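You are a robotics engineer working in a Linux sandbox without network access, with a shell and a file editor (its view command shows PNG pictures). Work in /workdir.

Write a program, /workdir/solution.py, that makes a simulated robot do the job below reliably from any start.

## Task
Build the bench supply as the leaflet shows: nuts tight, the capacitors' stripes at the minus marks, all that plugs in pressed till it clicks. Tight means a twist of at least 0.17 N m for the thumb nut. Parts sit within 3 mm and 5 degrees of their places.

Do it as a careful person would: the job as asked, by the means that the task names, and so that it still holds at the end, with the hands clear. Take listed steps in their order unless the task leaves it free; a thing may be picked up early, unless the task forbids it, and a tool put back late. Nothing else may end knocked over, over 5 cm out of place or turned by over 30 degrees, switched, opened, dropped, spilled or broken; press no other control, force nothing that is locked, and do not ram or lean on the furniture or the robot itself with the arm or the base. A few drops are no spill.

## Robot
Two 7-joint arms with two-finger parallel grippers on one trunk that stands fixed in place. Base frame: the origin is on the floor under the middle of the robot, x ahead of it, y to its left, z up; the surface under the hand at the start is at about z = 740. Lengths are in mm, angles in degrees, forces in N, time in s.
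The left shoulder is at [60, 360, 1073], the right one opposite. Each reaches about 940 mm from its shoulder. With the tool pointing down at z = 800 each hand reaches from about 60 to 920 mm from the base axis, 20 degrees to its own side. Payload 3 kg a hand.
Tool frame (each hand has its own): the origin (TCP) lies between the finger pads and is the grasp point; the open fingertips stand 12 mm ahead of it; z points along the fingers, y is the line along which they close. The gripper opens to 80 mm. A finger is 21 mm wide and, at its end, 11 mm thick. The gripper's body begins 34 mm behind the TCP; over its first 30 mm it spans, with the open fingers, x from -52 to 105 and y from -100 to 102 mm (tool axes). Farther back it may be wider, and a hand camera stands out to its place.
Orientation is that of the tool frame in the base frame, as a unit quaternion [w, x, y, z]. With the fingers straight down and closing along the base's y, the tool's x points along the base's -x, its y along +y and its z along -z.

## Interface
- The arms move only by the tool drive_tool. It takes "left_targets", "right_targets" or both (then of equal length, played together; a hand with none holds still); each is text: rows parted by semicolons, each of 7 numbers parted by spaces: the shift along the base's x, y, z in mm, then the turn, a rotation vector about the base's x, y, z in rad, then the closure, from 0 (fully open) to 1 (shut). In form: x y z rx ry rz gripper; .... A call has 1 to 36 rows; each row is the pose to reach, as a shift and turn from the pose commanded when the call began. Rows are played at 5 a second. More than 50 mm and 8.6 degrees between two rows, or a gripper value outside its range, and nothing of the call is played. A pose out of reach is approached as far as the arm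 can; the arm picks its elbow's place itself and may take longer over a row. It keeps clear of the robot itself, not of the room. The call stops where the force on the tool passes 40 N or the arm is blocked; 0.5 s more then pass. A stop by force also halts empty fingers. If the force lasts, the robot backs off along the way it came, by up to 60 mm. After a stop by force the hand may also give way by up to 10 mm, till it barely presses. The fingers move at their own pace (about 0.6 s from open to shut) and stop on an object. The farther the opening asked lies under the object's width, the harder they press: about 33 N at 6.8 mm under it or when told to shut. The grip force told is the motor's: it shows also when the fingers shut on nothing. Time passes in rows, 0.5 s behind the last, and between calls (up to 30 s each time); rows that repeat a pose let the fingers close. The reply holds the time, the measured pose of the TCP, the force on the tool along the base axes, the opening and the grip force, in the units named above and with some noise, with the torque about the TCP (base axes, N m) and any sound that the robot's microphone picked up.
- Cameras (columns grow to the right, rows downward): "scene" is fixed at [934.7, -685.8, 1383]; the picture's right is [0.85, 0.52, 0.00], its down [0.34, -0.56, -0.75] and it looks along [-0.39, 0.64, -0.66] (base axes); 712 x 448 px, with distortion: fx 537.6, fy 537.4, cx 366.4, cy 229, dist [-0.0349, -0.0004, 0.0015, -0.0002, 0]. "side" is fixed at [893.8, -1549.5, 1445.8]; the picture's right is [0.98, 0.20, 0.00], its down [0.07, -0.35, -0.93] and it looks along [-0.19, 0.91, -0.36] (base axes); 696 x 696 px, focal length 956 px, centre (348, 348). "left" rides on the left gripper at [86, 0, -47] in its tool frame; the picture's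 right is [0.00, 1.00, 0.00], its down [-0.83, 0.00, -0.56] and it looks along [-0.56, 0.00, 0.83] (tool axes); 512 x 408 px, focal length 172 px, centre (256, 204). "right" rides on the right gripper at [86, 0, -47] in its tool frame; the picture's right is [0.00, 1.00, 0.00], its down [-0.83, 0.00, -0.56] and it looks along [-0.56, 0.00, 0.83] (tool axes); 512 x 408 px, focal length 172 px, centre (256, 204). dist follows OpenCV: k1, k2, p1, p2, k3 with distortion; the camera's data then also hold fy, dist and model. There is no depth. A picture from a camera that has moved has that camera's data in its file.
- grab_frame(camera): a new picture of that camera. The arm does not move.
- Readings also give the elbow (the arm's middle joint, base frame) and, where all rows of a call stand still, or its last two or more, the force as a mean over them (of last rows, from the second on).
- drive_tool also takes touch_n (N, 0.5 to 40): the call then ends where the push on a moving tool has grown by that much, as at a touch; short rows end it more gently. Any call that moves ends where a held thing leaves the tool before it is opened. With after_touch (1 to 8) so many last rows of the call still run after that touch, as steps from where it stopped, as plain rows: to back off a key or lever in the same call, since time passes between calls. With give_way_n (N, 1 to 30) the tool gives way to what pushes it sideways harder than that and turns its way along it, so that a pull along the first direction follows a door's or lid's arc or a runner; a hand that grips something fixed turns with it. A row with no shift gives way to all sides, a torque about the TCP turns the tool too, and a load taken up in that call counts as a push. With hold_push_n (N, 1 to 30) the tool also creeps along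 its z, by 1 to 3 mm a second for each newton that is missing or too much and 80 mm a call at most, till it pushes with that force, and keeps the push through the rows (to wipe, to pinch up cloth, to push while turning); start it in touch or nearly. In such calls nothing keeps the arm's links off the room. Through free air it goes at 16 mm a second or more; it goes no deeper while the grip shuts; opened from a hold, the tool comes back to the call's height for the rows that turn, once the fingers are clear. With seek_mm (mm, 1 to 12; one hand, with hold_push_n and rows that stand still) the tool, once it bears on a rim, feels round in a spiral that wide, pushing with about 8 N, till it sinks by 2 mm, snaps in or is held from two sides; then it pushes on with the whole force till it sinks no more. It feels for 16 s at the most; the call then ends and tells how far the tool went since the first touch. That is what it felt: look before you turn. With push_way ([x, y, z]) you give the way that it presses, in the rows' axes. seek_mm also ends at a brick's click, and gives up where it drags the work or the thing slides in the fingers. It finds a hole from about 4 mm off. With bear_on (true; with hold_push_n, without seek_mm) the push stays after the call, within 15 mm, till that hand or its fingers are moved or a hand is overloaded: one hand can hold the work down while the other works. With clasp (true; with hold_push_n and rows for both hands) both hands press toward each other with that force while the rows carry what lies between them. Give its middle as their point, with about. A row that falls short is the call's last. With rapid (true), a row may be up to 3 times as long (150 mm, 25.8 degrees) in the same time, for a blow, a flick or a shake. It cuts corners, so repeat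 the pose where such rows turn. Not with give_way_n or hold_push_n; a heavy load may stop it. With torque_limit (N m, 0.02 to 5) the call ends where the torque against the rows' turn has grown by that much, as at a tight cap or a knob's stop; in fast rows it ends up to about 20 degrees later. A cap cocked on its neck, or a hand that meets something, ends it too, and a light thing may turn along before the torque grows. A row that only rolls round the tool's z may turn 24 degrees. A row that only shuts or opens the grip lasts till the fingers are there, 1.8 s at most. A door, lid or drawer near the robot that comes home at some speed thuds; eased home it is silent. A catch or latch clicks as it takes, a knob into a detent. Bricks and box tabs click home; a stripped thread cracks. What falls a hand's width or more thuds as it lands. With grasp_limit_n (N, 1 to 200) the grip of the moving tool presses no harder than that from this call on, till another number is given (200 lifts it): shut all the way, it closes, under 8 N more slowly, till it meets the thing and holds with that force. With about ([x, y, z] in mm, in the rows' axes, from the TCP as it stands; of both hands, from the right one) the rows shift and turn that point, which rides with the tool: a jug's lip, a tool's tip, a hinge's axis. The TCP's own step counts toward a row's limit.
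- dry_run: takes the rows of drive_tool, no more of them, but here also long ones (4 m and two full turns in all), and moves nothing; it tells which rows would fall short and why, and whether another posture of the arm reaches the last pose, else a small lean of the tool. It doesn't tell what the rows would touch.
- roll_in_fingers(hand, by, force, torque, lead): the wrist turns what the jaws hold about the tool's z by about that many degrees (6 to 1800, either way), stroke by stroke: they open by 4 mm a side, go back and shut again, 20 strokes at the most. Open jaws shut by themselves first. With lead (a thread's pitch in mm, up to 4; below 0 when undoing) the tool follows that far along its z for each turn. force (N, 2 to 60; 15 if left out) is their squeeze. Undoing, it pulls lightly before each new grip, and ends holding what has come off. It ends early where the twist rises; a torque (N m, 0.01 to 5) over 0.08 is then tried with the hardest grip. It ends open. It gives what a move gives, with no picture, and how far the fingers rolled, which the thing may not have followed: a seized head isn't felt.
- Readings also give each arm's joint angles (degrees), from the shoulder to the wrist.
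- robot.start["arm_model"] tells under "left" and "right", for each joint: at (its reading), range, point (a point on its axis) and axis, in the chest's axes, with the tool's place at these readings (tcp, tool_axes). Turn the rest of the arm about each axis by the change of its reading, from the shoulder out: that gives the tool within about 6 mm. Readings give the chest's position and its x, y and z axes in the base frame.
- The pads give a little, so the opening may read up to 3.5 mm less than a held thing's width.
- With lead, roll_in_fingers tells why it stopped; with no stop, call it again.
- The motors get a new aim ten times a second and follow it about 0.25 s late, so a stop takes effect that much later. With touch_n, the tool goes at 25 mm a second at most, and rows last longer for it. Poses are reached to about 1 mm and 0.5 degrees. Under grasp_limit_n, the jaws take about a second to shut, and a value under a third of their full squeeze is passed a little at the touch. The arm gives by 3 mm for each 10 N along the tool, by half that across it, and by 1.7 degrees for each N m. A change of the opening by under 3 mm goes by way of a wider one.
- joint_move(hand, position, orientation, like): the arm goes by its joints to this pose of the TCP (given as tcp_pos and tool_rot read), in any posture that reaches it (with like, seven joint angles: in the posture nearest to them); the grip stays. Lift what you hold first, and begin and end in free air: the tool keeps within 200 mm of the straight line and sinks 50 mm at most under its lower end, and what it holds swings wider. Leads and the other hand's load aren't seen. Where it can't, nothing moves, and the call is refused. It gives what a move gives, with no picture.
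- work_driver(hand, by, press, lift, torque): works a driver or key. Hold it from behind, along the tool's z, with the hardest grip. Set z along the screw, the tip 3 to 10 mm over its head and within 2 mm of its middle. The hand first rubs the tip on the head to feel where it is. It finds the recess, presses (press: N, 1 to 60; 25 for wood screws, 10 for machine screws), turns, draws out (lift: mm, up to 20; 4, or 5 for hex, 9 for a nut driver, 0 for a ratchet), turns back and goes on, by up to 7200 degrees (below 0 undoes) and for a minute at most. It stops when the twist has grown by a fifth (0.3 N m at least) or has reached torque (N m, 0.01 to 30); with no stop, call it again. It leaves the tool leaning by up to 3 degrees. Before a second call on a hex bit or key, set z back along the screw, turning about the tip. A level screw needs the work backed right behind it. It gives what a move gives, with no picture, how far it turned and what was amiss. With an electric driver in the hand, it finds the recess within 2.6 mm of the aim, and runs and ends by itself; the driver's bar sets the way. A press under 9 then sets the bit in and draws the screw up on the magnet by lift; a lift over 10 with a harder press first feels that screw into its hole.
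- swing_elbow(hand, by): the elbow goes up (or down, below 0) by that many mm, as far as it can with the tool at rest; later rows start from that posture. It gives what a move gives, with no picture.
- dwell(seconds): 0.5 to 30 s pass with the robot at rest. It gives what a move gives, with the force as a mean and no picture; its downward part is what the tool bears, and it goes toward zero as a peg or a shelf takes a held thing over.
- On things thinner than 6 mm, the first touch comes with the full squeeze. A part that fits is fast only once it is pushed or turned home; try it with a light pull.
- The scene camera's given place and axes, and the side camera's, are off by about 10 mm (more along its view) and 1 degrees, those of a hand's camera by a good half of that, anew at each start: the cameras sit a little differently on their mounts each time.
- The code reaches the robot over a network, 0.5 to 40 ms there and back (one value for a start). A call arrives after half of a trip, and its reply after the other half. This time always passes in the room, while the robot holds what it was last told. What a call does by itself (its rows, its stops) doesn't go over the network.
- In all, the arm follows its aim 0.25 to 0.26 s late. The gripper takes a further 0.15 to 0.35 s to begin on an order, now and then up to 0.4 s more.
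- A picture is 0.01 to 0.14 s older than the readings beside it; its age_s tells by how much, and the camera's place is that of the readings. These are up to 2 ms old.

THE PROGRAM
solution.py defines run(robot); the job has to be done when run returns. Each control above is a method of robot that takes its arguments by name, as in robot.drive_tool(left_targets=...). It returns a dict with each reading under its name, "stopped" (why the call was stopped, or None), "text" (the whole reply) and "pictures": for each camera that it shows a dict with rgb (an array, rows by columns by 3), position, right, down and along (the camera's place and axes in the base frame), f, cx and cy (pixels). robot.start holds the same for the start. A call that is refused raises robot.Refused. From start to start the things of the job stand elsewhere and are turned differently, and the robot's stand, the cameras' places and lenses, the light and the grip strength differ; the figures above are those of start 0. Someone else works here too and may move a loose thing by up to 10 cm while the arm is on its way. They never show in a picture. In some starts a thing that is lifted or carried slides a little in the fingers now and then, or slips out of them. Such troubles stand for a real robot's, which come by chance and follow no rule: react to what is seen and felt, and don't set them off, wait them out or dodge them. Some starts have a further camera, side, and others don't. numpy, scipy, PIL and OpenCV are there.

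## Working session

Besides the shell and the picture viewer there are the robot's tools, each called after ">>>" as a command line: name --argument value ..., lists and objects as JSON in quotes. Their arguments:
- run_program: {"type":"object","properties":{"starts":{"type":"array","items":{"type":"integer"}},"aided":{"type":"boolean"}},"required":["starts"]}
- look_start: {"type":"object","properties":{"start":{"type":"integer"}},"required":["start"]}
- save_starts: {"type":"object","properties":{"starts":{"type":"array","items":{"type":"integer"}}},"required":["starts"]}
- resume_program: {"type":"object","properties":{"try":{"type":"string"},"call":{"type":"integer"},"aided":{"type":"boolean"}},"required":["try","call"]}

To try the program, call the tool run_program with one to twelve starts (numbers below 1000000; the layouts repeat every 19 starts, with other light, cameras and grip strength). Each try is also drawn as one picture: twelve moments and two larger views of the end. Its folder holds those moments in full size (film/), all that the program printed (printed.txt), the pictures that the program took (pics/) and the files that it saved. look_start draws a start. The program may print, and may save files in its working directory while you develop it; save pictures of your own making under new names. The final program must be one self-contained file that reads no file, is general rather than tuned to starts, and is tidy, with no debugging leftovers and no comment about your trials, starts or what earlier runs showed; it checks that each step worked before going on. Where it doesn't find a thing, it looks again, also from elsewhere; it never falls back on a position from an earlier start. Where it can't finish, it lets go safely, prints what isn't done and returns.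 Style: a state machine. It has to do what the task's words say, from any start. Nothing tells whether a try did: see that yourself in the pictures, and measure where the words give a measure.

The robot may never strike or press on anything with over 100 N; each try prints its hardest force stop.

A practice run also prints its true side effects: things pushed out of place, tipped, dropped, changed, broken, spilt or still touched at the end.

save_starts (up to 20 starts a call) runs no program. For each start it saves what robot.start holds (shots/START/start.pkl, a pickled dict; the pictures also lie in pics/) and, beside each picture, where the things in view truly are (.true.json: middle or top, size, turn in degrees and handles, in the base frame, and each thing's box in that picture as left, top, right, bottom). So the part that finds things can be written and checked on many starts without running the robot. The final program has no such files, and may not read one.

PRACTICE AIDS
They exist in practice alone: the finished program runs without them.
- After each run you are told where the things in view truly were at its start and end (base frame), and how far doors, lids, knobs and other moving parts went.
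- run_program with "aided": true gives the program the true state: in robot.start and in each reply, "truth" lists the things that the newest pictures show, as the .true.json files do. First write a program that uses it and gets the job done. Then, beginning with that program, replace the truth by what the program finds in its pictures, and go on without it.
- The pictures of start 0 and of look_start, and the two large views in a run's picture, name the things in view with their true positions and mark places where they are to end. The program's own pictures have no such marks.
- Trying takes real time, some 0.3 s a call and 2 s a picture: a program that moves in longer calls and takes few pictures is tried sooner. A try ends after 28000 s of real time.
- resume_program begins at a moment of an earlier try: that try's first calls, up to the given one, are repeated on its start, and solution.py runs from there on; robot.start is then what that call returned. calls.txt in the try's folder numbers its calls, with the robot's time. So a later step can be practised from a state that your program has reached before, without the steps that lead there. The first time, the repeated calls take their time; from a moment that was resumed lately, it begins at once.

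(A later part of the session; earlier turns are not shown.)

```bash
cd /workdir && cat src/d_view.py src/e_find.py
```

```text
# ---------------------------------------------------------------- pictures

class View:
    """One picture of a hand camera, with the hand's pose and opening at that moment."""

    def __init__(self, picture, tool, opening, mount, bench_colour):
        self.rgb = np.ascontiguousarray(picture["rgb"])
        self.colours = self.rgb.astype(np.float32)
        self.focal = picture["f"]
        self.centre = np.array([picture["cx"], picture["cy"]]) - 0.5
        self.told = shift(*picture["position"])
        self.told[:3, :3] = Rotation.from_matrix(
            np.stack([picture["right"], picture["down"], picture["along"]], 1)).as_matrix()
        self.tool, self.opening, self.hand = tool, opening, HAND_BODY + fingers(opening)
        self.bench_colour = bench_colour
        self.remount(mount)

    def remount(self, mount):
        self.pose = self.told @ mount
        self.eye = self.pose[:3, 3]
        self.open = np.pad(np.ones(np.array(self.rgb.shape[:2]) - 8, np.uint8), 4)
        for solid in self.hand:
            pixels = self.project(carry(self.tool, solid.skin(20.0))).clip(-1e4, 1e4)
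            cv2.fillConvexPoly(self.open, cv2.convexHull(pixels.astype(np.int32)), 0)

    def project(self, points):
        local = (points - self.eye) @ self.pose[:3, :3]
        return local[..., :2] / np.maximum(local[..., 2:], 1.0) * self.focal + self.centre

    def shows(self, pixels):
        """Which pixels lie in the picture and off the hand."""
        return cv2.remap(self.open, pixels.astype(np.float32), None, cv2.INTER_NEAREST) > 0

    def worth(self, points):
        """Near and steep views of a place count for more."""
        way = (self.eye - points).astype(np.float32)
        return (200 * way[..., 2] / np.einsum("...i,...i", way, way)) ** 2

    def clear(self, points, things=()):
        """Which points neither the hand nor one of the things hides."""
        pixels = self.project(points)
        free = ((pixels >= 5) & (pixels < np.array(self.rgb.shape[1::-1]) - 5)).all(-1)
        middle = points.mean(0)
        spread = np.linalg.norm(points - middle, axis=1).max()
        near = [t for t in things if off_line(t.pose[:2, 3], middle[:2], self.eye[:2]) < t.kind.radius + spread]
        for solids, pose in [(self.hand, self.tool)] + [(t.kind.solids, t.pose) for t in near]:
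            back = inverse(pose)
            free &= ~hidden(solids, carry(back, points), carry(back, self.eye), 0.8)
        return free

    def sample(self, pixels):
        return cv2.remap(self.colours, pixels.astype(np.float32), None, cv2.INTER_CUBIC)

    def tones(self, colours):
        """Colours of this picture, in the terms in which a kind of part has them."""
        red, green, blue = np.moveaxis(np.log(colours.clip(0) + 4), -1, 0)
        return np.stack([red - green, blue - green, (red + green + blue) / 3], -1) - self.bench_colour


HAND_BODY = (Box((64, 204), -100, -34), Box((24, 36), -90, -42, (-42, 0)))


@cache
def fingers(opening):
    """The fingers in the tool frame."""
    return tuple(Box((21, outer - inner), low, high, (0, side * (opening + inner + outer) / 2))
                 for inner, outer, low, high in ((0, 11, -8, 12), (2, 17, -16, -2), (4, 22, -24, -10), (4, 27, -34, -20))
                 for side in (-1, 1))


def calibrate(views):
    """Finds how the camera really sits on its hand, from points seen in several of the views."""
    sift, found = cv2.SIFT_create(contrastThreshold=0.02, enable_precise_upscale=True), []
    mask = np.full(views[0].rgb.shape[:2], 255, np.uint8)
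    mask[250:, :200] = mask[250:, 320:] = mask[350:] = 0
    for view in views:
        keys, looks = sift.detectAndCompute(cv2.cvtColor(view.rgb, cv2.COLOR_RGB2GRAY), mask)
        rays = np.c_[(np.array([k.pt for k in keys]) - view.centre) / view.focal, np.ones(len(keys))]
        found.append((rays, np.sqrt(looks / looks.sum(1, keepdims=True))))
    pairs = [(i, j, found[i][0][a.queryIdx], found[j][0][a.trainIdx])
             for i, j in itertools.combinations(range(len(views)), 2)
             for a, b in cv2.BFMatcher().knnMatch(found[i][1], found[j][1], k=2)
             if a.distance < 0.72 * b.distance]
    first, second, rays_a, rays_b = map(np.array, zip(*pairs))

    def misses(x):
        poses = np.array([view.told for view in views]) @ moved(x)
        one, two = poses[first], poses[second]
        a = np.einsum("nij,nj->ni", one[:, :3, :3], rays_a)
        b = np.einsum("nij,nj->ni", two[:, :3, :3], rays_b)
        base, normal = two[:, :3, 3] - one[:, :3, 3], np.cross(a, b)
        lines = np.c_[np.einsum("nij,ni->nj", one[:, :3, :2], np.cross(b, base)),
                      np.einsum("nij,ni->nj", two[:, :3, :2], np.cross(base, a))]
        depths = [(np.cross(base, ray) * normal).sum(1) / ((normal ** 2).sum(1) + 1e-12) for ray in (b, a)]
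        error = (base * normal).sum(1) / (np.linalg.norm(lines, axis=1) + 1e-9) * views[0].focal
        return error, (np.minimum(*depths) > 40) & (depths[0] < 1500), one[:, :3, 3] + a * depths[0][:, None]

    x, scale = np.zeros(6), np.array([6, 6, 6, 1.1, 1.1, 1.1])
    for limit in (8, 3, 1.5, 0.8, 0.6):
        error, ahead, points = misses(x)
        good = ahead & (np.abs(error) < limit)
        x = least_squares(lambda x: np.r_[misses(x)[0][good], 0.2 * x / scale], x,
                          loss="soft_l1", f_scale=limit / 4, x_scale=scale).x
    return moved(x), points[good]


def edge_pixels(view, kind, pose, others):
    """The model's edge points that this view shows: points, pixels and normals in the picture."""
    edges = kind.edges(carry(inverse(pose), view.eye))
    if upright(pose):
        edges = edges[edges[:, 2] > -0.1]
    if not len(edges):
        return np.zeros((3, 0, 3))
    points = carry(pose, edges[:, :3])
    pixels = view.project(points)
    tangents = view.project(carry(pose, edges[:, :3] + 0.1 * edges[:, 3:])) - pixels
    lengths = np.linalg.norm(tangents, axis=1)
    keep = view.clear(points, others) & (lengths > 0.015)
    normals = tangents[keep][:, ::-1] * (1, -1) / lengths[keep, None]
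    return edges[keep, :3], pixels[keep], normals


def nearest_edges(view, pixels, normals, reach):
    """How far along each normal the picture has an edge, and how strong it is."""
    steps = np.arange(-reach - 1.5, reach + 1.6, 0.5)
    lines = pixels[:, None] + steps[None, :, None] * normals[:, None]
    across = (normals[:, ::-1] * (-1, 1))[:, None]
    profile = sum(view.sample(lines + k * across) for k in (-1, 0, 1)) / 3
    slope = np.linalg.norm(profile[:, 3:] - profile[:, :-3], axis=2)
    offsets = (steps[3:] + steps[:-3]) / 2
    peaks = (slope[:, 1:-1] >= slope[:, 2:]) & (slope[:, 1:-1] >= slope[:, :-2])
    best = (np.sqrt(slope[:, 1:-1]) * peaks * np.exp(-0.5 * (offsets[1:-1] / reach) ** 2)).argmax(1) + 1
    rows = np.arange(len(pixels))
    before, top, after = (slope[rows, best + k] for k in (-1, 0, 1))
    fine = np.clip(0.25 * (before - after) / np.minimum(before - 2 * top + after, -1e-6), -0.5, 0.5)
    return offsets[best] + fine, top * peaks[rows, best - 1]


def match_edges(kind, pose_at, freedom, views, others, reaches):
    """Finds the values x at which the model, at pose_at(x, view), lies on the edges in the views.

    freedom tells how far each value may stray. Returns x and which edge points are borne out.
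    """
    x, prior = np.zeros(len(freedom)), np.diag(0.5 / np.square(freedom))
    for reach in reaches:
        slopes, errors, strengths = [], [], []
        for view in views:
            points, pixels, normals = edge_pixels(view, kind, pose_at(x, view), others)
            if len(points) < 5:
                continue
            error, strength = nearest_edges(view, pixels, normals, reach)
            nudged = [view.project(carry(pose_at(x + 0.01 * unit, view), points)) for unit in np.eye(len(x))]
            slopes.append(((np.array(nudged) - pixels) * normals).sum(2).T / 0.01)
            errors.append(error)
            strengths.append(strength)
        if not errors:
            return x, np.zeros(1, bool)
        slope, error = np.vstack(slopes), np.concatenate(errors)
        trust, step = np.clip((np.concatenate(strengths) - 8) / 25, 0, 1), 0 * x
        for _ in range(6):
            weight = trust / (1 + ((error - slope @ step) / (0.3 * reach)) ** 2) ** 2
            step = np.linalg.solve(slope.T @ (slope * weight[:, None]) + prior,
                                   slope.T @ (weight * error) - prior @ x)
        x = x + step
    return x, (np.abs(error - slope @ step) < 0.8) & (trust > 0.1)


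def fit(kind, pose, views, others=(), freedom=None, axes=None, reaches=(4, 3, 2, 1.5, 1.5)):
    """The pose near this one that the views bear out best, and the share of its edges that they do.

    freedom tells how far it may shift along and turn about the axes; without it, it stays standing.
    """
    freedom = np.array(freedom or (20, 20, 0, 0, 0, 20 if kind.period or not upright(pose) else 0), float)
    axes = shift(*carry(pose, kind.middle)) if axes is None else axes
    local, free = inverse(axes) @ pose, np.eye(6)[freedom > 0]

    def pose_at(x, _):
        return axes @ moved(x @ free) @ local

    x, borne_out = match_edges(kind, pose_at, freedom[freedom > 0], views, others, reaches)
    return pose_at(x, None), float(borne_out.mean())


def evidence(kind, pose, views, others):
    """How many of the model's edge points the views bear out at this pose, less those they do not."""
    borne_out = match_edges(kind, lambda x, _: pose @ shift(*x), (0.1,) * 3, views, others, (1.5,))[1]
    return float((borne_out - 0.45).sum())


def refine_mount(views, thing):
    """The last correction to a camera's mount, from a known thing that stands on the bench."""
    def pose_at(x, view):
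        return view.pose @ inverse(view.pose @ moved(x[:6])) @ thing.pose @ placed(x[6], x[7], 0, x[8])

    freedom = (1, 1, 2, 0.2, 0.2, 0.2, 20, 20, 20)
    return moved(match_edges(thing.kind, pose_at, freedom, views, (), (4, 3, 2, 1.5, 1.5, 1.5))[0][:6])


# ---------------------------------------------------------------- finding things

class Area:
    """A level patch of the bench as all the views together show it from above."""

    def __init__(self, views, frame, half, step=1.0):
        self.views, self.frame, self.step = views, frame, step
        self.grid = np.stack(np.meshgrid(*[np.arange(-h, h, step) for h in half]), -1)
        self.fields = {}

    def points(self, height):
        return carry(self.frame, np.dstack([self.grid, np.full(self.grid.shape[:2], height)]))

    def edge_field(self, height):
        """At each place, the direction (as twice its angle) and sureness of an edge at that height."""
        if height not in self.fields:
            points = self.points(height).astype(np.float32)
            total, weights = 0.0, 1e-9
            for view in self.views:
                pixels = view.project(points)
                weight = view.worth(points) * cv2.erode(view.shows(pixels).astype(np.float32), None)
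                picture = view.sample(pixels)
                gx, gy = (cv2.Sobel(picture, cv2.CV_32F, *order) for order in ((1, 0), (0, 1)))
                xx, yy, xy = (np.einsum("ijk,ijk->ij", a, b) for a, b in ((gx, gx), (gy, gy), (gx, gy)))
                total = total + np.array([xx - yy, 2 * xy]) * (weight / (xx + yy + 70 ** 2))
                weights = weights + weight
            self.fields[height] = (total / weights).astype(np.float32)
        return self.fields[height]

    def scores(self, kind, rest, yaw):
        """How well the part's outline lies on the edges, for each place of its middle."""
        outline, size = kind.outline, math.ceil(kind.radius / self.step) + 1
        cells = np.rint(carry(turn("z", yaw), outline[:, :3])[:, :2] / self.step).astype(int) + size
        doubled = 2 * (np.arctan2(outline[:, 4], outline[:, 3]) + math.radians(yaw))
        total, heights = 0.0, 3 * np.rint((rest + outline[:, 2]) / 3)
        for height in np.unique(heights):
            level = heights == height
            if level.mean() < 0.1:
                continue
            for edges, wave in zip(self.edge_field(height), (np.cos, np.sin)):
                stencil = np.zeros((2 * size + 1,) * 2, np.float32)
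                np.add.at(stencil, (cells[level, 1], cells[level, 0]), -wave(doubled[level]))
                total = total + cv2.filter2D(edges, -1, stencil, borderType=cv2.BORDER_CONSTANT)
        return total / len(outline)

    def candidates(self, kind, rest, count):
        """The poses where the part's outline fits best."""
        turns = math.ceil(math.radians(kind.period) * kind.radius / (3 * self.step)) or 1
        yaws = np.arange(turns) * kind.period / turns
        scores = np.array([self.scores(kind, rest, yaw) for yaw in yaws])
        best, which = scores.max(0), scores.argmax(0)
        peaks = np.argwhere(best >= cv2.dilate(best, np.ones((9, 9))))
        peaks = peaks[np.argsort(-best[tuple(peaks.T)])][:count]
        return [self.frame @ placed(*self.grid[i, j], rest, yaws[which[i, j]]) for i, j in peaks]


def colour_of(points, views, others=()):
    """The colour of these points in each view that shows them, and the worth of those views."""
    colours, weights = [], []
    for view in views:
        shown = points[view.clear(points, others)]
        if len(shown) > len(points) / 3:
            colours.append(view.tones(np.median(view.sample(view.project(shown)[None])[0], axis=0)))
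            weights.append(float(view.worth(shown).mean()))
    return np.reshape(colours, (-1, 3)), np.array(weights)


def alike(tones, colour):
    spread = np.r_[0.13 + 0.3 * np.abs(colour[:2]), 0.7]
    return np.exp(-0.5 * (((tones - colour) / spread) ** 2).sum(-1))


def coated(kind, tones):
    """From 0 to 1: whether these could be the part's colours, in light or shade."""
    return np.max([alike(tones + (0, 0, shade), coat)
                   for coat in kind.coats or [kind.colour] for shade in (0, 0.6)], axis=0)


def likeness(kind, pose, views, others):
    """From 0 to 1: whether the part has its colour at this pose."""
    if upright(pose):
        colours, weights = colour_of(carry(pose, kind.face[:, :3]), views, others)
        return float(alike(colours, kind.colour) @ weights / (weights.sum() + 1e-12))
    core = carry(pose, kind.core)
    tones = [view.tones(view.sample(view.project(core)[None])[0])[view.clear(core, others)] for view in views]
    return min(1.0, 1.5 * coated(kind, np.vstack(tones)).sum() / (sum(map(len, tones)) + 1e-12))


def judge(kind, pose, views, others):
    """Fits the part near this pose; returns the pose and, from 0 to 1, how sure it is to be there."""
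    face = carry(pose, kind.face[:, :3])
    views = sorted(views, key=lambda view: -view.worth(face).mean() * view.clear(face, others).mean())[:6]
    if likeness(kind, pose, views, others) < 0.03:
        return pose, 0.0
    pose, share = fit(kind, pose, views, others, reaches=(3, 2, 1.5))
    return pose, share * likeness(kind, pose, views, others) ** 0.3


def search(kind, rest, area, others):
    """All the places in the area where such a part may stand at that height, the surest first."""
    found, large = [], kind.radius > 50
    for pose in area.candidates(kind, rest, 8 if large else 30):
        body = carry(pose, kind.skin[kind.skin[:, 2] > 1])
        if all(thing.gap(body).min() > -4.5 for thing in others):
            found += [judge(kind, pose @ placed(0, aside, 0, yaw), area.views, others)
                      for yaw in ((0, 180) if kind.period == 360 else (0,)) for aside in ((0, -3, 3) if large else (0,))]
    return sorted(found, key=lambda entry: -entry[1])


SIDES = Rotation.create_group("O")


class Clues:
    """Where one view has edges and a part's colours, for trying very many poses of the part at once."""

    def __init__(self, view, kind):
        self.view, self.kind = view, kind
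        self.coat = coated(kind, view.tones(view.colours)).astype(np.float32) * view.open
        picture = np.log(view.colours + 25)
        gx, gy = (cv2.Sobel(picture, cv2.CV_32F, *order) for order in ((1, 0), (0, 1)))
        xx, yy, xy = (np.einsum("ijk,ijk->ij", a, b) for a, b in ((gx, gx), (gy, gy), (gx, gy)))
        self.edges = np.dstack([xx - yy, 2 * xy]) * (view.open / (xx + yy + 0.6))[..., None]

    def at(self, picture, pixels):
        column, row = np.moveaxis(np.rint(pixels).astype(int), -1, 0)
        return picture[row.clip(0, len(picture) - 1), column.clip(0, picture.shape[1] - 1)]

    def promise(self, middles):
        """Whether there is anything like the part about each of these points."""
        size = self.kind.span * self.view.focal / 160
        busy = cv2.GaussianBlur(np.linalg.norm(self.edges, axis=2), (0, 0), size / 1.5)
        return self.at(cv2.GaussianBlur(self.coat, (0, 0), size / 3) * np.minimum(busy, 0.2), self.view.project(middles))

    def scores(self, turns, middles, blur):
        """How well the part fits for each of these turns (matrices) with its middle at these points."""
        kind, view = self.kind, self.view
        sights = np.einsum("nji,nj->ni", turns, view.eye - middles)
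        edges, backs = kind.looks[(sights @ SIGHTS.T).argmax(1)], turns.transpose(0, 2, 1)
        points = (edges[..., :3] - kind.middle) @ backs + middles[:, None]
        pixels = view.project(points)
        x, y = np.moveaxis(view.project(points + edges[..., 3:] @ backs) - pixels, -1, 0)
        found = self.at(cv2.GaussianBlur(self.edges, (0, 0), blur) * (0.6 + 0.7 * blur), pixels)
        lined = (found[..., 0] * (y * y - x * x) - found[..., 1] * 2 * x * y) / (x * x + y * y + 0.02)
        coat = self.at(self.coat, view.project((kind.core - kind.middle) @ backs + middles[:, None]))
        return lined.clip(-0.3, 0.8).mean(1) * np.minimum(1.5 * coat.mean(1) + 0.1, 1)


def apart(points, scores, spacing, count):
    """The indices of the best of the points that keep this distance from each other."""
    chosen, scores = [], scores.copy()
    while len(chosen) < count and scores.max() > -np.inf:
        chosen.append(scores.argmax())
        scores[np.linalg.norm(points - points[chosen[-1]], axis=1) < spacing] = -np.inf
    return chosen


def guesses(kind, views, target, reach, others):
    """Poses near the target in which the part may lie, whichever way up: random tries, the best bred on."""
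    chance, clues = np.random.default_rng(0), [Clues(view, kind) for view in views]
    size = kind.solids[0].skin(4.0).std(0).min()
    middles = (*target[:2], TABLE) + chance.uniform((-reach, -reach, size), (reach, reach, 75), (150000, 3))
    promise = np.mean([np.log(clue.promise(middles) + 0.01) for clue in clues], axis=0)
    best = np.argsort(-promise)[:20000]
    middles, promise = middles[best], promise[best]
    gaps = np.min([middles[:, 2] - TABLE] + [thing.gap(middles) for thing in others], axis=0)
    promise[(gaps < 2) | (gaps > kind.span + 3)] = -np.inf
    places = middles[apart(middles, promise, 0.8 * kind.span, 30)]
    shown = np.array([view.clear(places, others) for view in views])
    origins = chance.integers(len(places), size=50000)
    lying = Rotation.from_rotvec(chance.uniform(0, 2 * np.pi, (35000, 1)) * UP) * SIDES[chance.integers(24, size=35000)]
    turns = Rotation.concatenate([lying, Rotation.random(15000, random_state=0)])
    middles, scale = places[origins], min(0.25 * kind.span, 8)
    for blur in np.geomspace(1.2 + kind.span / 10, 1.0, 6):
        turns = Rotation.from_rotvec(chance.normal(0, 0.7 * scale / kind.span, middles.shape)) * turns
        middles = middles + chance.normal(0, scale, middles.shape)
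        scores = sum(clue.scores(turns.as_matrix(), middles, blur) * seen[origins] for clue, seen in zip(clues, shown))
        scores /= shown.sum(0)[origins] + 1
        ends = np.hstack([middles, middles + kind.span * turns.apply(UP)])
        best = apart(ends, scores, 0.5 * kind.span, 60)
        poses = [shift(*middles[i]) @ spin(turns[i].as_rotvec()) @ shift(*-kind.middle) for i in best]
        best = np.repeat(best, 200)
        turns, middles, origins, scale = turns[best], middles[best], origins[best], 0.62 * scale
    return poses[:12]


def settle(kind, pose, views, others):
    """Fits the part near this pose, free to tilt; returns the pose and how sure it is to be there."""
    pose, share = fit(kind, pose, views, others, (20,) * 6, reaches=(4, 3, 2, 1.5))
    body = carry(pose, kind.skin[kind.skin[:, 2] > (1 if upright(pose) else -99)])
    if carry(pose, kind.skin)[:, 2].min() < TABLE - 3 or any(thing.gap(body).min() < -4.5 for thing in others):
        return pose, 0.0
    return pose, share * likeness(kind, pose, views, others) ** 0.3


def find_anyhow(kind, views, target, reach, others):
    """The likeliest pose of the part near the target, however it has fallen, and how sure that is."""
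    area = Area(views, shift(*target[:2], TABLE), (reach + kind.radius,) * 2, 1.3 + 1.3 * (kind.radius > 50))
    standing = [pose for rest in (0, 10, 32) for pose in area.candidates(kind, rest, 3)]
    found = [settle(kind, pose, views, others) for pose in standing + guesses(kind, views, target, reach, others)]
    pose, sureness = max(found, key=lambda entry: entry[1])
    middle = kind.core.mean(0)
    found = [settle(kind, pose @ shift(*middle) @ spin(way) @ shift(*-middle), views, others) for way in SIDES.as_rotvec()]
    found = [entry for entry in found if entry[1] > 0.75 * sureness] + [(pose, sureness)]
    return max(found, key=lambda entry: evidence(kind, entry[0], views, others))


def find_leaflet(points, front):
    """The steep plane that most of the points lie on: its normal toward front and a point on it."""
    points = points[(points[:, 2] > TABLE + 20) & (points[:, 2] < TABLE + 300)]
    best, chance = points[:0], np.random.default_rng(0)
    for _ in range(400 if len(points) > 30 else 0):
        a, b, c = points[chance.choice(len(points), 3, replace=False)]
        normal = np.cross(b - a, c - a)
        normal /= np.linalg.norm(normal) + 1e-9
        near = points[np.abs((points - a) @ normal) < 2]
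        if 0.1 < abs(normal[2]) < 0.8 and len(near) > len(best):
            best = near
    if len(best) < 30:
        return None
    middle = best.mean(0)
    normal = np.linalg.svd(best - middle, full_matrices=False)[2][2]
    return normal * np.sign((front - middle) @ normal), middle


def stripe_contrast(pose, views, others):
    """How much paler a capacitor at this pose is on its -y side than next to it; a little, if that is not seen."""
    bearings = np.radians(np.array([-50, -40, -8, 0, 8, 40, 50]) - 90)
    ways = np.c_[np.cos(bearings), np.sin(bearings), 0 * bearings] @ pose[:3, :3].T
    side = pose[:3, 3] + 10.9 * ways + np.arange(10, 30, 4)[:, None, None] * pose[:3, 2]
    total, weights = 0.015, 0.05
    for view in views:
        sight = (view.eye - side[2, 3]) / np.linalg.norm(view.eye - side[2, 3])
        flanks = [i for i in (0, 1, 5, 6) if ways[i] @ sight > 0.3]
        if flanks and ways[3] @ sight > 0.35 and view.clear(side.reshape(-1, 3), others).all():
            colours = np.log(view.sample(view.project(side)).clip(0) + 4)
            pale = np.median(colours[..., 2] - 0.6 * colours[..., 0], axis=0)
            total += (ways[3] @ sight) * (pale[2:5].min() - pale[flanks].mean())
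            weights += ways[3] @ sight
    return total / weights


def turned_by_pins(thing, views, others):
    """The capacitor's pose, turned about its axis as its pins and its stripe show."""
    return max((thing.pose @ turn("z", roll) for roll in range(0, 360, 4)),
               key=lambda pose: evidence(thing.kind, pose, views, others) + 15 * stripe_contrast(pose, views, others))


def turned_by_dial(thing, views, others):
    """The meter's pose, turned so that its letter, which is below the middle, stands upright."""
    below, above = (colour_of(carry(thing.pose, circle(1.2, 28.3, (0, y))[:, :3]), views, others) for y in (-4, 4))
    brightness = [colours[:, 2] @ weights / (weights.sum() + 1e-12) for colours, weights in (below, above)]
    return thing.pose @ turn("z", 180 * (brightness[0] > brightness[1]))
```

```bash
cd /workdir && cat src/f_arm.py src/g_bench.py
```

```text
# ---------------------------------------------------------------- an arm

CAMERA = np.array([86.0, 0.0, -47.0])
MOST_ROWS = 36
DOWN = [0, 0, -1]


class Trouble(Exception):
    """Something did not go as it should."""


class Slip(Trouble):
    """The part is no longer in the hand."""


def tip_depth(lean):
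    """How far the lowest corner of the fingertips is under the TCP."""
    return 12 * math.cos(math.radians(lean)) + 10.5 * abs(math.sin(math.radians(lean)))


def closure_for(opening):
    return float(np.clip(1 - opening / 80, 0, 1))


def steps_for(way, stride, turning=8.0):
    return max(np.linalg.norm(way[:3]) / stride, np.linalg.norm(way[3:]) / turning)


def eased(steps):
    """The shares of a way of so many full steps at which the rows lie, slow at both ends."""
    count = math.ceil(steps) + 2 if steps > 2 else math.ceil(1.5 * steps + 0.01)
    speeds = np.minimum(np.minimum(np.arange(count), np.arange(count)[::-1]) + 1, 3)
    return np.cumsum(speeds) / speeds.sum()


class Arm:
    """One arm with its hand and camera. Every move is worked out from the measured pose.

    held is the pose, in the tool frame, of the part that it carries.
    """

    def __init__(self, robot, side, sounds):
        self.robot, self.side, self.sounds = robot, side, sounds
        self.outward = 1 if side == "left" else -1
        self.shoulder = np.array([60.0, 360.0 * self.outward, 1073.0])
        self.home = shift(350, 400 * self.outward, 1050) @ pointing_down(0)
        self.mount, self.bench_colour = np.eye(4), np.zeros(3)
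        self.closure, self.held = 0.0, None
        self.read(robot.start)

    def read(self, reply):
        w, x, y, z = reply[self.side + "_tool_rot"]
        self.pose = shift(*reply[self.side + "_tcp_pos"])
        self.pose[:3, :3] = Rotation.from_quat([x, y, z, w]).as_matrix()
        self.opening = reply[self.side + "_opening"]
        self.force = np.array(reply[self.side + "_wrist_force"])
        self.text, self.stopped = reply.get("text", ""), reply.get("stopped")
        self.listen(reply)

    def listen(self, reply):
        self.sounds += re.findall(r"\b(snap|pop)\b", " ".join(re.findall("heard:.*", reply.get("text", ""))))
        return reply

    def to_wrist(self, pose):
        """The way from the shoulder to the wrist, with the tool at this pose."""
        return pose[:3, 3] - 207 * pose[:3, 2] - self.shoulder

    def wrist(self, pose):
        """About where the wrist's cross joint is, which sits off the tool's axis; z is that joint's axis."""
        way = self.to_wrist(pose) @ pose[:3, :3]
        middle = 45 * self.outward
        roll = middle + np.clip(wrap(math.degrees(math.atan2(way[1], -way[0])) - middle), -162, 162)
        return pose @ placed(0, 0, -207, -roll) @ shift(88) @ turn("x", 90)

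    def spare_reach(self, pose):
        """How much farther the arm could stretch at this pose of the tool."""
        return 719 - float(np.linalg.norm(self.wrist(pose)[:3, 3] - self.shoulder))

    def within_reach(self, pose, spare):
        """The pose, drawn toward the shoulder till the arm has this much reach to spare."""
        way = self.to_wrist(pose)[:2]
        return shift(*way / np.linalg.norm(way) * min(self.spare_reach(pose) - spare, 0)) @ pose

    def spare_bend(self, pose):
        """How much farther the wrist could bend outward at this pose of the tool."""
        way = self.wrist(pose)[:3, 3] - self.shoulder
        length, level = np.linalg.norm(way), np.linalg.norm(way[:2])
        forearm = math.acos(min((length ** 2 + 47624) / (786 * length), 1)) - math.atan2(way[2], level)
        return math.degrees(math.atan2(-pose[2, 2], pose[:2, 2] @ way[:2] / level) - forearm) + 12

    def easy_yaw(self, pose):
        """The yaw at which the last joint is in the middle of its range, with the tool here."""
        way = self.to_wrist(pose)
        return math.degrees(math.atan2(way[1], way[0])) - 45 * self.outward

    def spare_turn(self, pose):
        return 164 - abs(wrap(heading_of(pose)[0] - self.easy_yaw(pose)))

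    def comfort(self, pose):
        """Up to 1: how far the joints are from their limits; below 0 the pose is out of reach."""
        return min(1.0, self.spare_reach(pose) / 25, (self.spare_turn(pose) + 15) / 30, self.spare_bend(pose) / 10)

    def stance(self, pose):
        """A pose as x, y, z, yaw, lean and bank, the yaw counted the way round that the last joint allows."""
        (yaw, lean, bank), easy = heading_of(pose), self.easy_yaw(pose)
        return np.array([*pose[:3, 3], easy + wrap(yaw - easy), lean, bank])

    def line(self, start, goal, stride=40.0, turning=8.0):
        """The rows from start to goal."""
        first, way = self.stance(start), self.stance(goal) - self.stance(start)
        shares = eased(max(steps_for(way, stride, turning), angle(start, goal) / turning))
        if np.abs(way[3:]).max() < 20:
            return [between(start, goal, share) for share in shares]
        return [shift(*v[:3]) @ pointing_down(*v[3:]) for v in first + shares[:-1, None] * way] + [goal]

    def rows(self, poses, closures=None):
        closures = closures or [self.closure] * len(poses)
        rows = [[*(pose[:3, 3] - self.pose[:3, 3]), *twist(self.pose, pose), closure]
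                for pose, closure in zip(poses, closures)]
        return {self.side + "_targets": "; ".join(" ".join(f"{value:.4f}" for value in row) for row in rows)}

    def reaches(self, goals):
        """Whether the arm could go through the goals in straight lines."""
        legs = [self.line(*ends) for ends in zip([self.pose, *goals], goals)]
        poses = [row for leg in legs for row in leg[::-8][::-1]]
        try:
            return "fall short" not in self.listen(self.robot.dry_run(**self.rows(poses)))["text"]
        except self.robot.Refused:
            return False

    def drive(self, poses, closures=None, **options):
        """Plays the poses as rows; tells whether they ran to their end."""
        for first in range(0, len(poses), MOST_ROWS):
            self.read(self.robot.drive_tool(**self.rows(poses[first:first + MOST_ROWS], closures), **options))
            if self.held is not None and "left the tool" in self.text:
                raise Slip("the part has slipped out of the fingers")
            if self.stopped or "out of reach" in self.text:
                return False
        return True

    def glide(self, *goals, stride=40.0, **options):
        """Goes through the goals in straight lines; tells whether it got to the last."""
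        rows = [row for ends in zip([self.pose, *goals], goals) for row in self.line(*ends, stride)]
        return self.drive(rows if options else rows + rows[-1:], **options)

    def press(self, force, depth):
        """Goes straight down till it presses with this force, by depth at most, and lets off again."""
        self.glide(raised(self.pose, -depth), stride=1.5, touch_n=force)

    def seek(self):
        """Feels round for the hole that the part in hand has just missed."""
        self.drive([self.pose] * 2, hold_push_n=10, push_way=DOWN, seek_mm=4)

    def set_opening(self, opening, **options):
        self.closure = closure_for(opening)
        self.drive([self.pose] * 2, **options)

    def view(self, reply):
        return View(reply["pictures"][self.side], self.pose, self.opening, self.mount, self.bench_colour)

    def look(self):
        return self.view(self.listen(self.robot.grab_frame(camera=self.side)))




# ---------------------------------------------------------------- the bench

# What there is to find: the kind, how many, and how high above the bench they stand.
STOCK = ((BOARD, 1, 12), (PANEL, 1, 0), (RING, 1, 0), (DISC, 1, 0), (SINK, 1, 32), (RELAY, 1, 32),
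         (FUSE, 1, 32), (CAPACITOR, 2, 11), (RECTIFIER, 1, 11), (METER, 1, 0), (NUT, 3, 0), (SPACER, 2, 0),
         (FAN, 1, 0), (RED_KNOB, 1, 0), (BLUE_KNOB, 1, 0), (HIGH_RACK, 1, 0), (LOW_RACK, 1, 0), (TEST_RIG, 1, 0))
FURNITURE = (HIGH_RACK, LOW_RACK, TEST_RIG)
# The turns about x after which a part is the same again.
FLIPS = {SPACER: (0, 180), RING: (0, 180), FAN: (0, 90, 180, 270)}
SURE = 0.5

# The rest of the hand in the tool frame: its middle, the camera and the wrist.
HAND_BULK = (Box((30, 60), -40, -29.5), Box((40, 50), -90, -34, (52, 0)), Box((16, 50), -90, -43, (80, 0)),
             Box((17, 50), -90, -55, (96.5, 0)), Box((110, 110), -260, -100))
WRIST = Cylinder(62, -60, 132)
HAND_CORNERS, HAND_SKIN = (np.vstack([solid.skin(spacing) for solid in HAND_BODY + HAND_BULK]) for spacing in (500, 12))
CELL = 4.0
CELLS = np.stack(np.meshgrid(np.arange(0, 1400, CELL), np.arange(-900, 900, CELL), indexing="ij"), -1)


def cells_of(points):
    return tuple(np.rint((points[:, :2] - CELLS[0, 0]) / CELL).astype(int).clip(0, np.array(CELLS.shape[:2]) - 1).T)


def find_chassis(views):
    """The pose of the chassis, from single views that need not be exact."""
    for view in views:
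        area = Area([view], shift(550, 0, TABLE), (400, 600), 4.0)
        fits = [fit(CHASSIS, pose, [view], freedom=(20, 20, 20, 3, 3, 20)) for pose in area.candidates(CHASSIS, 0, 3)]
        pose, share = max(fits, key=lambda entry: entry[1])
        if share > 0.6:
            return placed(*pose[:2, 3], TABLE, yaw_of(pose))
    raise Trouble("the chassis is not to be seen")


def levelled(kind, pose):
    """The pose without a tilt that is too slight to be real."""
    if kind.span * math.radians(tilt_of(pose)) > 1.8:
        return pose
    x, y, z = carry(pose, kind.middle)
    if abs(z - kind.middle[2] - TABLE) < 2.5:
        z = TABLE + kind.middle[2]
    return placed(x, y, z, yaw_of(pose)) @ shift(*-kind.middle)


class Bench:
    """What is known of the things on the bench."""

    def __init__(self, chassis):
        self.chassis, self.things, self.leaflet = chassis, [chassis], None
        self.last_seen, self.holes, self.outline = {}, [], None

    def all(self, kind):
        return [thing for thing in self.things if thing.kind is kind]

    def loose(self, kind):
        return [thing for thing in self.all(kind) if thing.base is None]

    def others(self, thing):
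        return [other for other in self.things if other is not thing]

    def missing(self):
        return [kind for kind, count, _ in STOCK if kind not in FURNITURE and len(self.all(kind)) < count]

    def seat(self, step):
        return self.all(step.base)[0].pose @ step.seat

    def move(self, thing, pose):
        """Notes a new pose of the thing, and of all that is built on it."""
        for rider in self.things:
            if rider.base is thing:
                self.move(rider, pose @ inverse(thing.pose) @ rider.pose)
        thing.pose = pose

    def lose(self, thing):
        self.things.remove(thing)
        self.last_seen[thing.kind] = thing.pose

    def take_stock(self, views):
        """Searches the views for all the parts. The bench is taken to reach as far as they stand."""
        areas = [Area(views, self.chassis.pose @ shift(60, 50), (470, 230), step) for step in (1.3, 2.6)]
        for kind, count, rest in STOCK:
            for pose, sureness in search(kind, rest, areas[kind.radius > 50], self.things):
                if len(self.all(kind)) < count and all(distance(pose, thing.pose) > 12 for thing in self.all(kind)):
                    if sureness > (0.25 if kind in FURNITURE else SURE):
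                        self.things.append(Thing(kind, pose))
                    else:
                        self.last_seen.setdefault(kind, pose)
        self.things += [Thing(STAND, raised(board.pose, -12)) for board in self.all(BOARD)]
        self.outline = cv2.convexHull(self.obstacles()[:, :2].astype(np.float32))
        for thing in self.things[1:]:
            if not self.orient(thing, views):
                self.lose(thing)

    def found(self, kind, pose, views):
        """Notes a missing part at this pose; returns it, or None if the views do not tell its turn."""
        before = self.last_seen.get(kind, np.eye(4))
        poses = [pose @ shift(*kind.middle) @ turn("x", flip) @ shift(*-kind.middle) for flip in FLIPS.get(kind, (0,))]
        pose = min(poses, key=lambda pose: tilt_of(pose) - 20 * abs(pose[:3, 1] @ before[:3, 1]))
        thing = Thing(kind, levelled(kind, pose))
        if not self.orient(thing, views):
            return None
        self.things.append(thing)
        return thing

    def orient(self, thing, views):
        """Settles the turn that the outline leaves open, if the views tell it. Parts in a rack lie along it."""
        kind, others = thing.kind, self.others(thing)
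        racks = [rack for rack in others if rack.kind in FURNITURE and upright(thing.pose) and kind.pins
                 and abs(rack.gap(thing.pose[None, :3, 3])[0]) < 2.5]
        if racks:
            thing.pose = placed(*thing.pose[:2, 3], racks[0].skin()[:, 2].max(), yaw_of(racks[0].pose))
        if kind is CAPACITOR:
            poses = [thing.pose if racks else turned_by_pins(thing, views, others)]
            poses.append(poses[0] @ turn("z", 180))
            contrasts = [stripe_contrast(pose, views, others) for pose in poses]
            thing.pose = poses[np.argmax(contrasts)]
            if np.ptp(contrasts) < 0.15:
                return False
        elif kind is METER:
            thing.pose = turned_by_dial(thing, views, others)
        elif kind.period == 180 and abs(wrap(yaw_of(thing.pose) - yaw_of(self.chassis.pose))) > 90:
            thing.pose = thing.pose @ turn("z", 180)
        if racks and all(distance(thing.pose, hole.pose) > 5 for hole in self.holes):
            self.holes.append(Thing(kind, thing.pose))
        return True

    def obstacles(self, without=None):
        return np.vstack([thing.skin() for thing in self.others(without)])

    def before_leaflet(self, points):
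        return ((points - self.leaflet[1]) @ self.leaflet[0]).min() if self.leaflet else math.inf

    def room(self, arm, tool, opening, obstacles, most):
        """How far the hand stays from the obstacles, the bench and the leaflet at this pose.

        What is lower than the fingertips does not count for the fingers.
        """
        corners = carry(tool, HAND_CORNERS)
        tips = carry(tool, [(x, y, 12) for x in (-10.5, 10.5) for y in (-opening / 2 - 11, opening / 2 + 11)])
        gaps = [most if tips[:, 2].min() > TABLE + 1 else -most, corners[:, 2].min() - TABLE - 4,
                self.before_leaflet(np.vstack([corners, tips]))]
        wrist = arm.wrist(tool)
        for solids, pose, lowest, span in ((fingers(opening), tool, tips[:, 2].min() - 1, 90),
                                           (HAND_BODY + HAND_BULK, tool, corners[:, 2].min() - most, 230),
                                           ((WRIST,), wrist, wrist[2, 3] - 100 - most, 170)):
            points = obstacles[obstacles[:, 2] > lowest]
            points = carry(inverse(pose), points[(np.abs(points[:, :2] - pose[:2, 3]) < span).all(1)])
            gaps += [solid.gap(points).min() for solid in solids if len(points) and min(gaps) > -3]
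        return float(min(gaps))

    def skyline(self, without):
        """For each of the CELLS, how high the things near it reach."""
        heights, points = np.full(CELLS.shape[:2], TABLE), self.obstacles(without)
        if self.leaflet:
            normal, point = self.leaflet
            heights = (point[2] - (CELLS - point[:2]) @ normal[:2] / normal[2]).clip(TABLE, TABLE + 300)
        np.maximum.at(heights, cells_of(points), points[:, 2])
        return cv2.dilate(heights, cv2.getStructuringElement(cv2.MORPH_ELLIPSE, (7, 7)))

    def route(self, arm, goal, thing=None, held=None):
        """The rows that take the hand over all that is on its way. With a thing in it, it goes low and slowly."""
        stride, margin = (25, 10) if thing else (40, 22)
        body = np.vstack([HAND_SKIN, *[finger.skin(8.0) for finger in fingers(round(arm.opening))]]
                         + ([carry(held, thing.kind.skin)] if thing else []))
        spare = min(arm.spare_reach(arm.pose), arm.spare_reach(goal), 15)
        rows = [arm.within_reach(row, spare) for row in [arm.pose] + arm.line(arm.pose, goal, stride)]
        skyline, needs = self.skyline(thing), []
        for row in rows:
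            points = np.vstack([carry(row, body), carry(arm.wrist(row), WRIST.skin(30.0))])
            needs.append(row[2, 3] + margin + (skyline[cells_of(points)] - points[:, 2]).max())
        needs = np.r_[arm.pose[2, 3], maximum_filter1d(needs, 3), goal[2, 3]]
        heights = np.minimum(np.maximum.accumulate(needs), np.maximum.accumulate(needs[::-1])[::-1])
        marks = [arm.pose, *[raised(row, z - row[2, 3]) for row, z in zip(rows, heights[1:])], goal]
        return [between(start, end, share) for start, end in zip(marks, marks[1:])
                for share in np.linspace(0, 1, math.ceil(distance(start, end) / (1.2 * stride) + 0.001) + 1)[1:]]

    def places(self, spacing):
        """A grid of points on the bench, and how far inside its outline each is."""
        grid = carry(self.chassis.pose, [(x, y, 0) for x in range(-600, 700, spacing) for y in range(-240, 400, spacing)])
        return grid, np.array([cv2.pointPolygonTest(self.outline, point[:2].tolist(), True) for point in grid])

    def free_spots(self, without):
        """The places on the bench that have the most room around them."""
        grid, inside = self.places(12)
        gaps = np.minimum(KDTree(self.obstacles(without)[:, :2]).query(grid[:, :2])[0], 1.5 * inside + 20)
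        gaps = np.minimum(gaps, [self.before_leaflet(point) - 30 for point in grid])
        return grid[apart(grid, gaps, 80, 3)]

    def hiding_places(self, kind):
        """Where to look for a missing part: where it was last, then farther and farther from there."""
        first = np.r_[carry(self.last_seen.get(kind, self.chassis.pose), kind.middle)[:2], TABLE]
        grid, inside = self.places(120)
        away = np.linalg.norm(grid - first, axis=1)
        return [first] + [grid[i] for i in np.argsort(away) if inside[i] > -45 and away[i] > 50]
```

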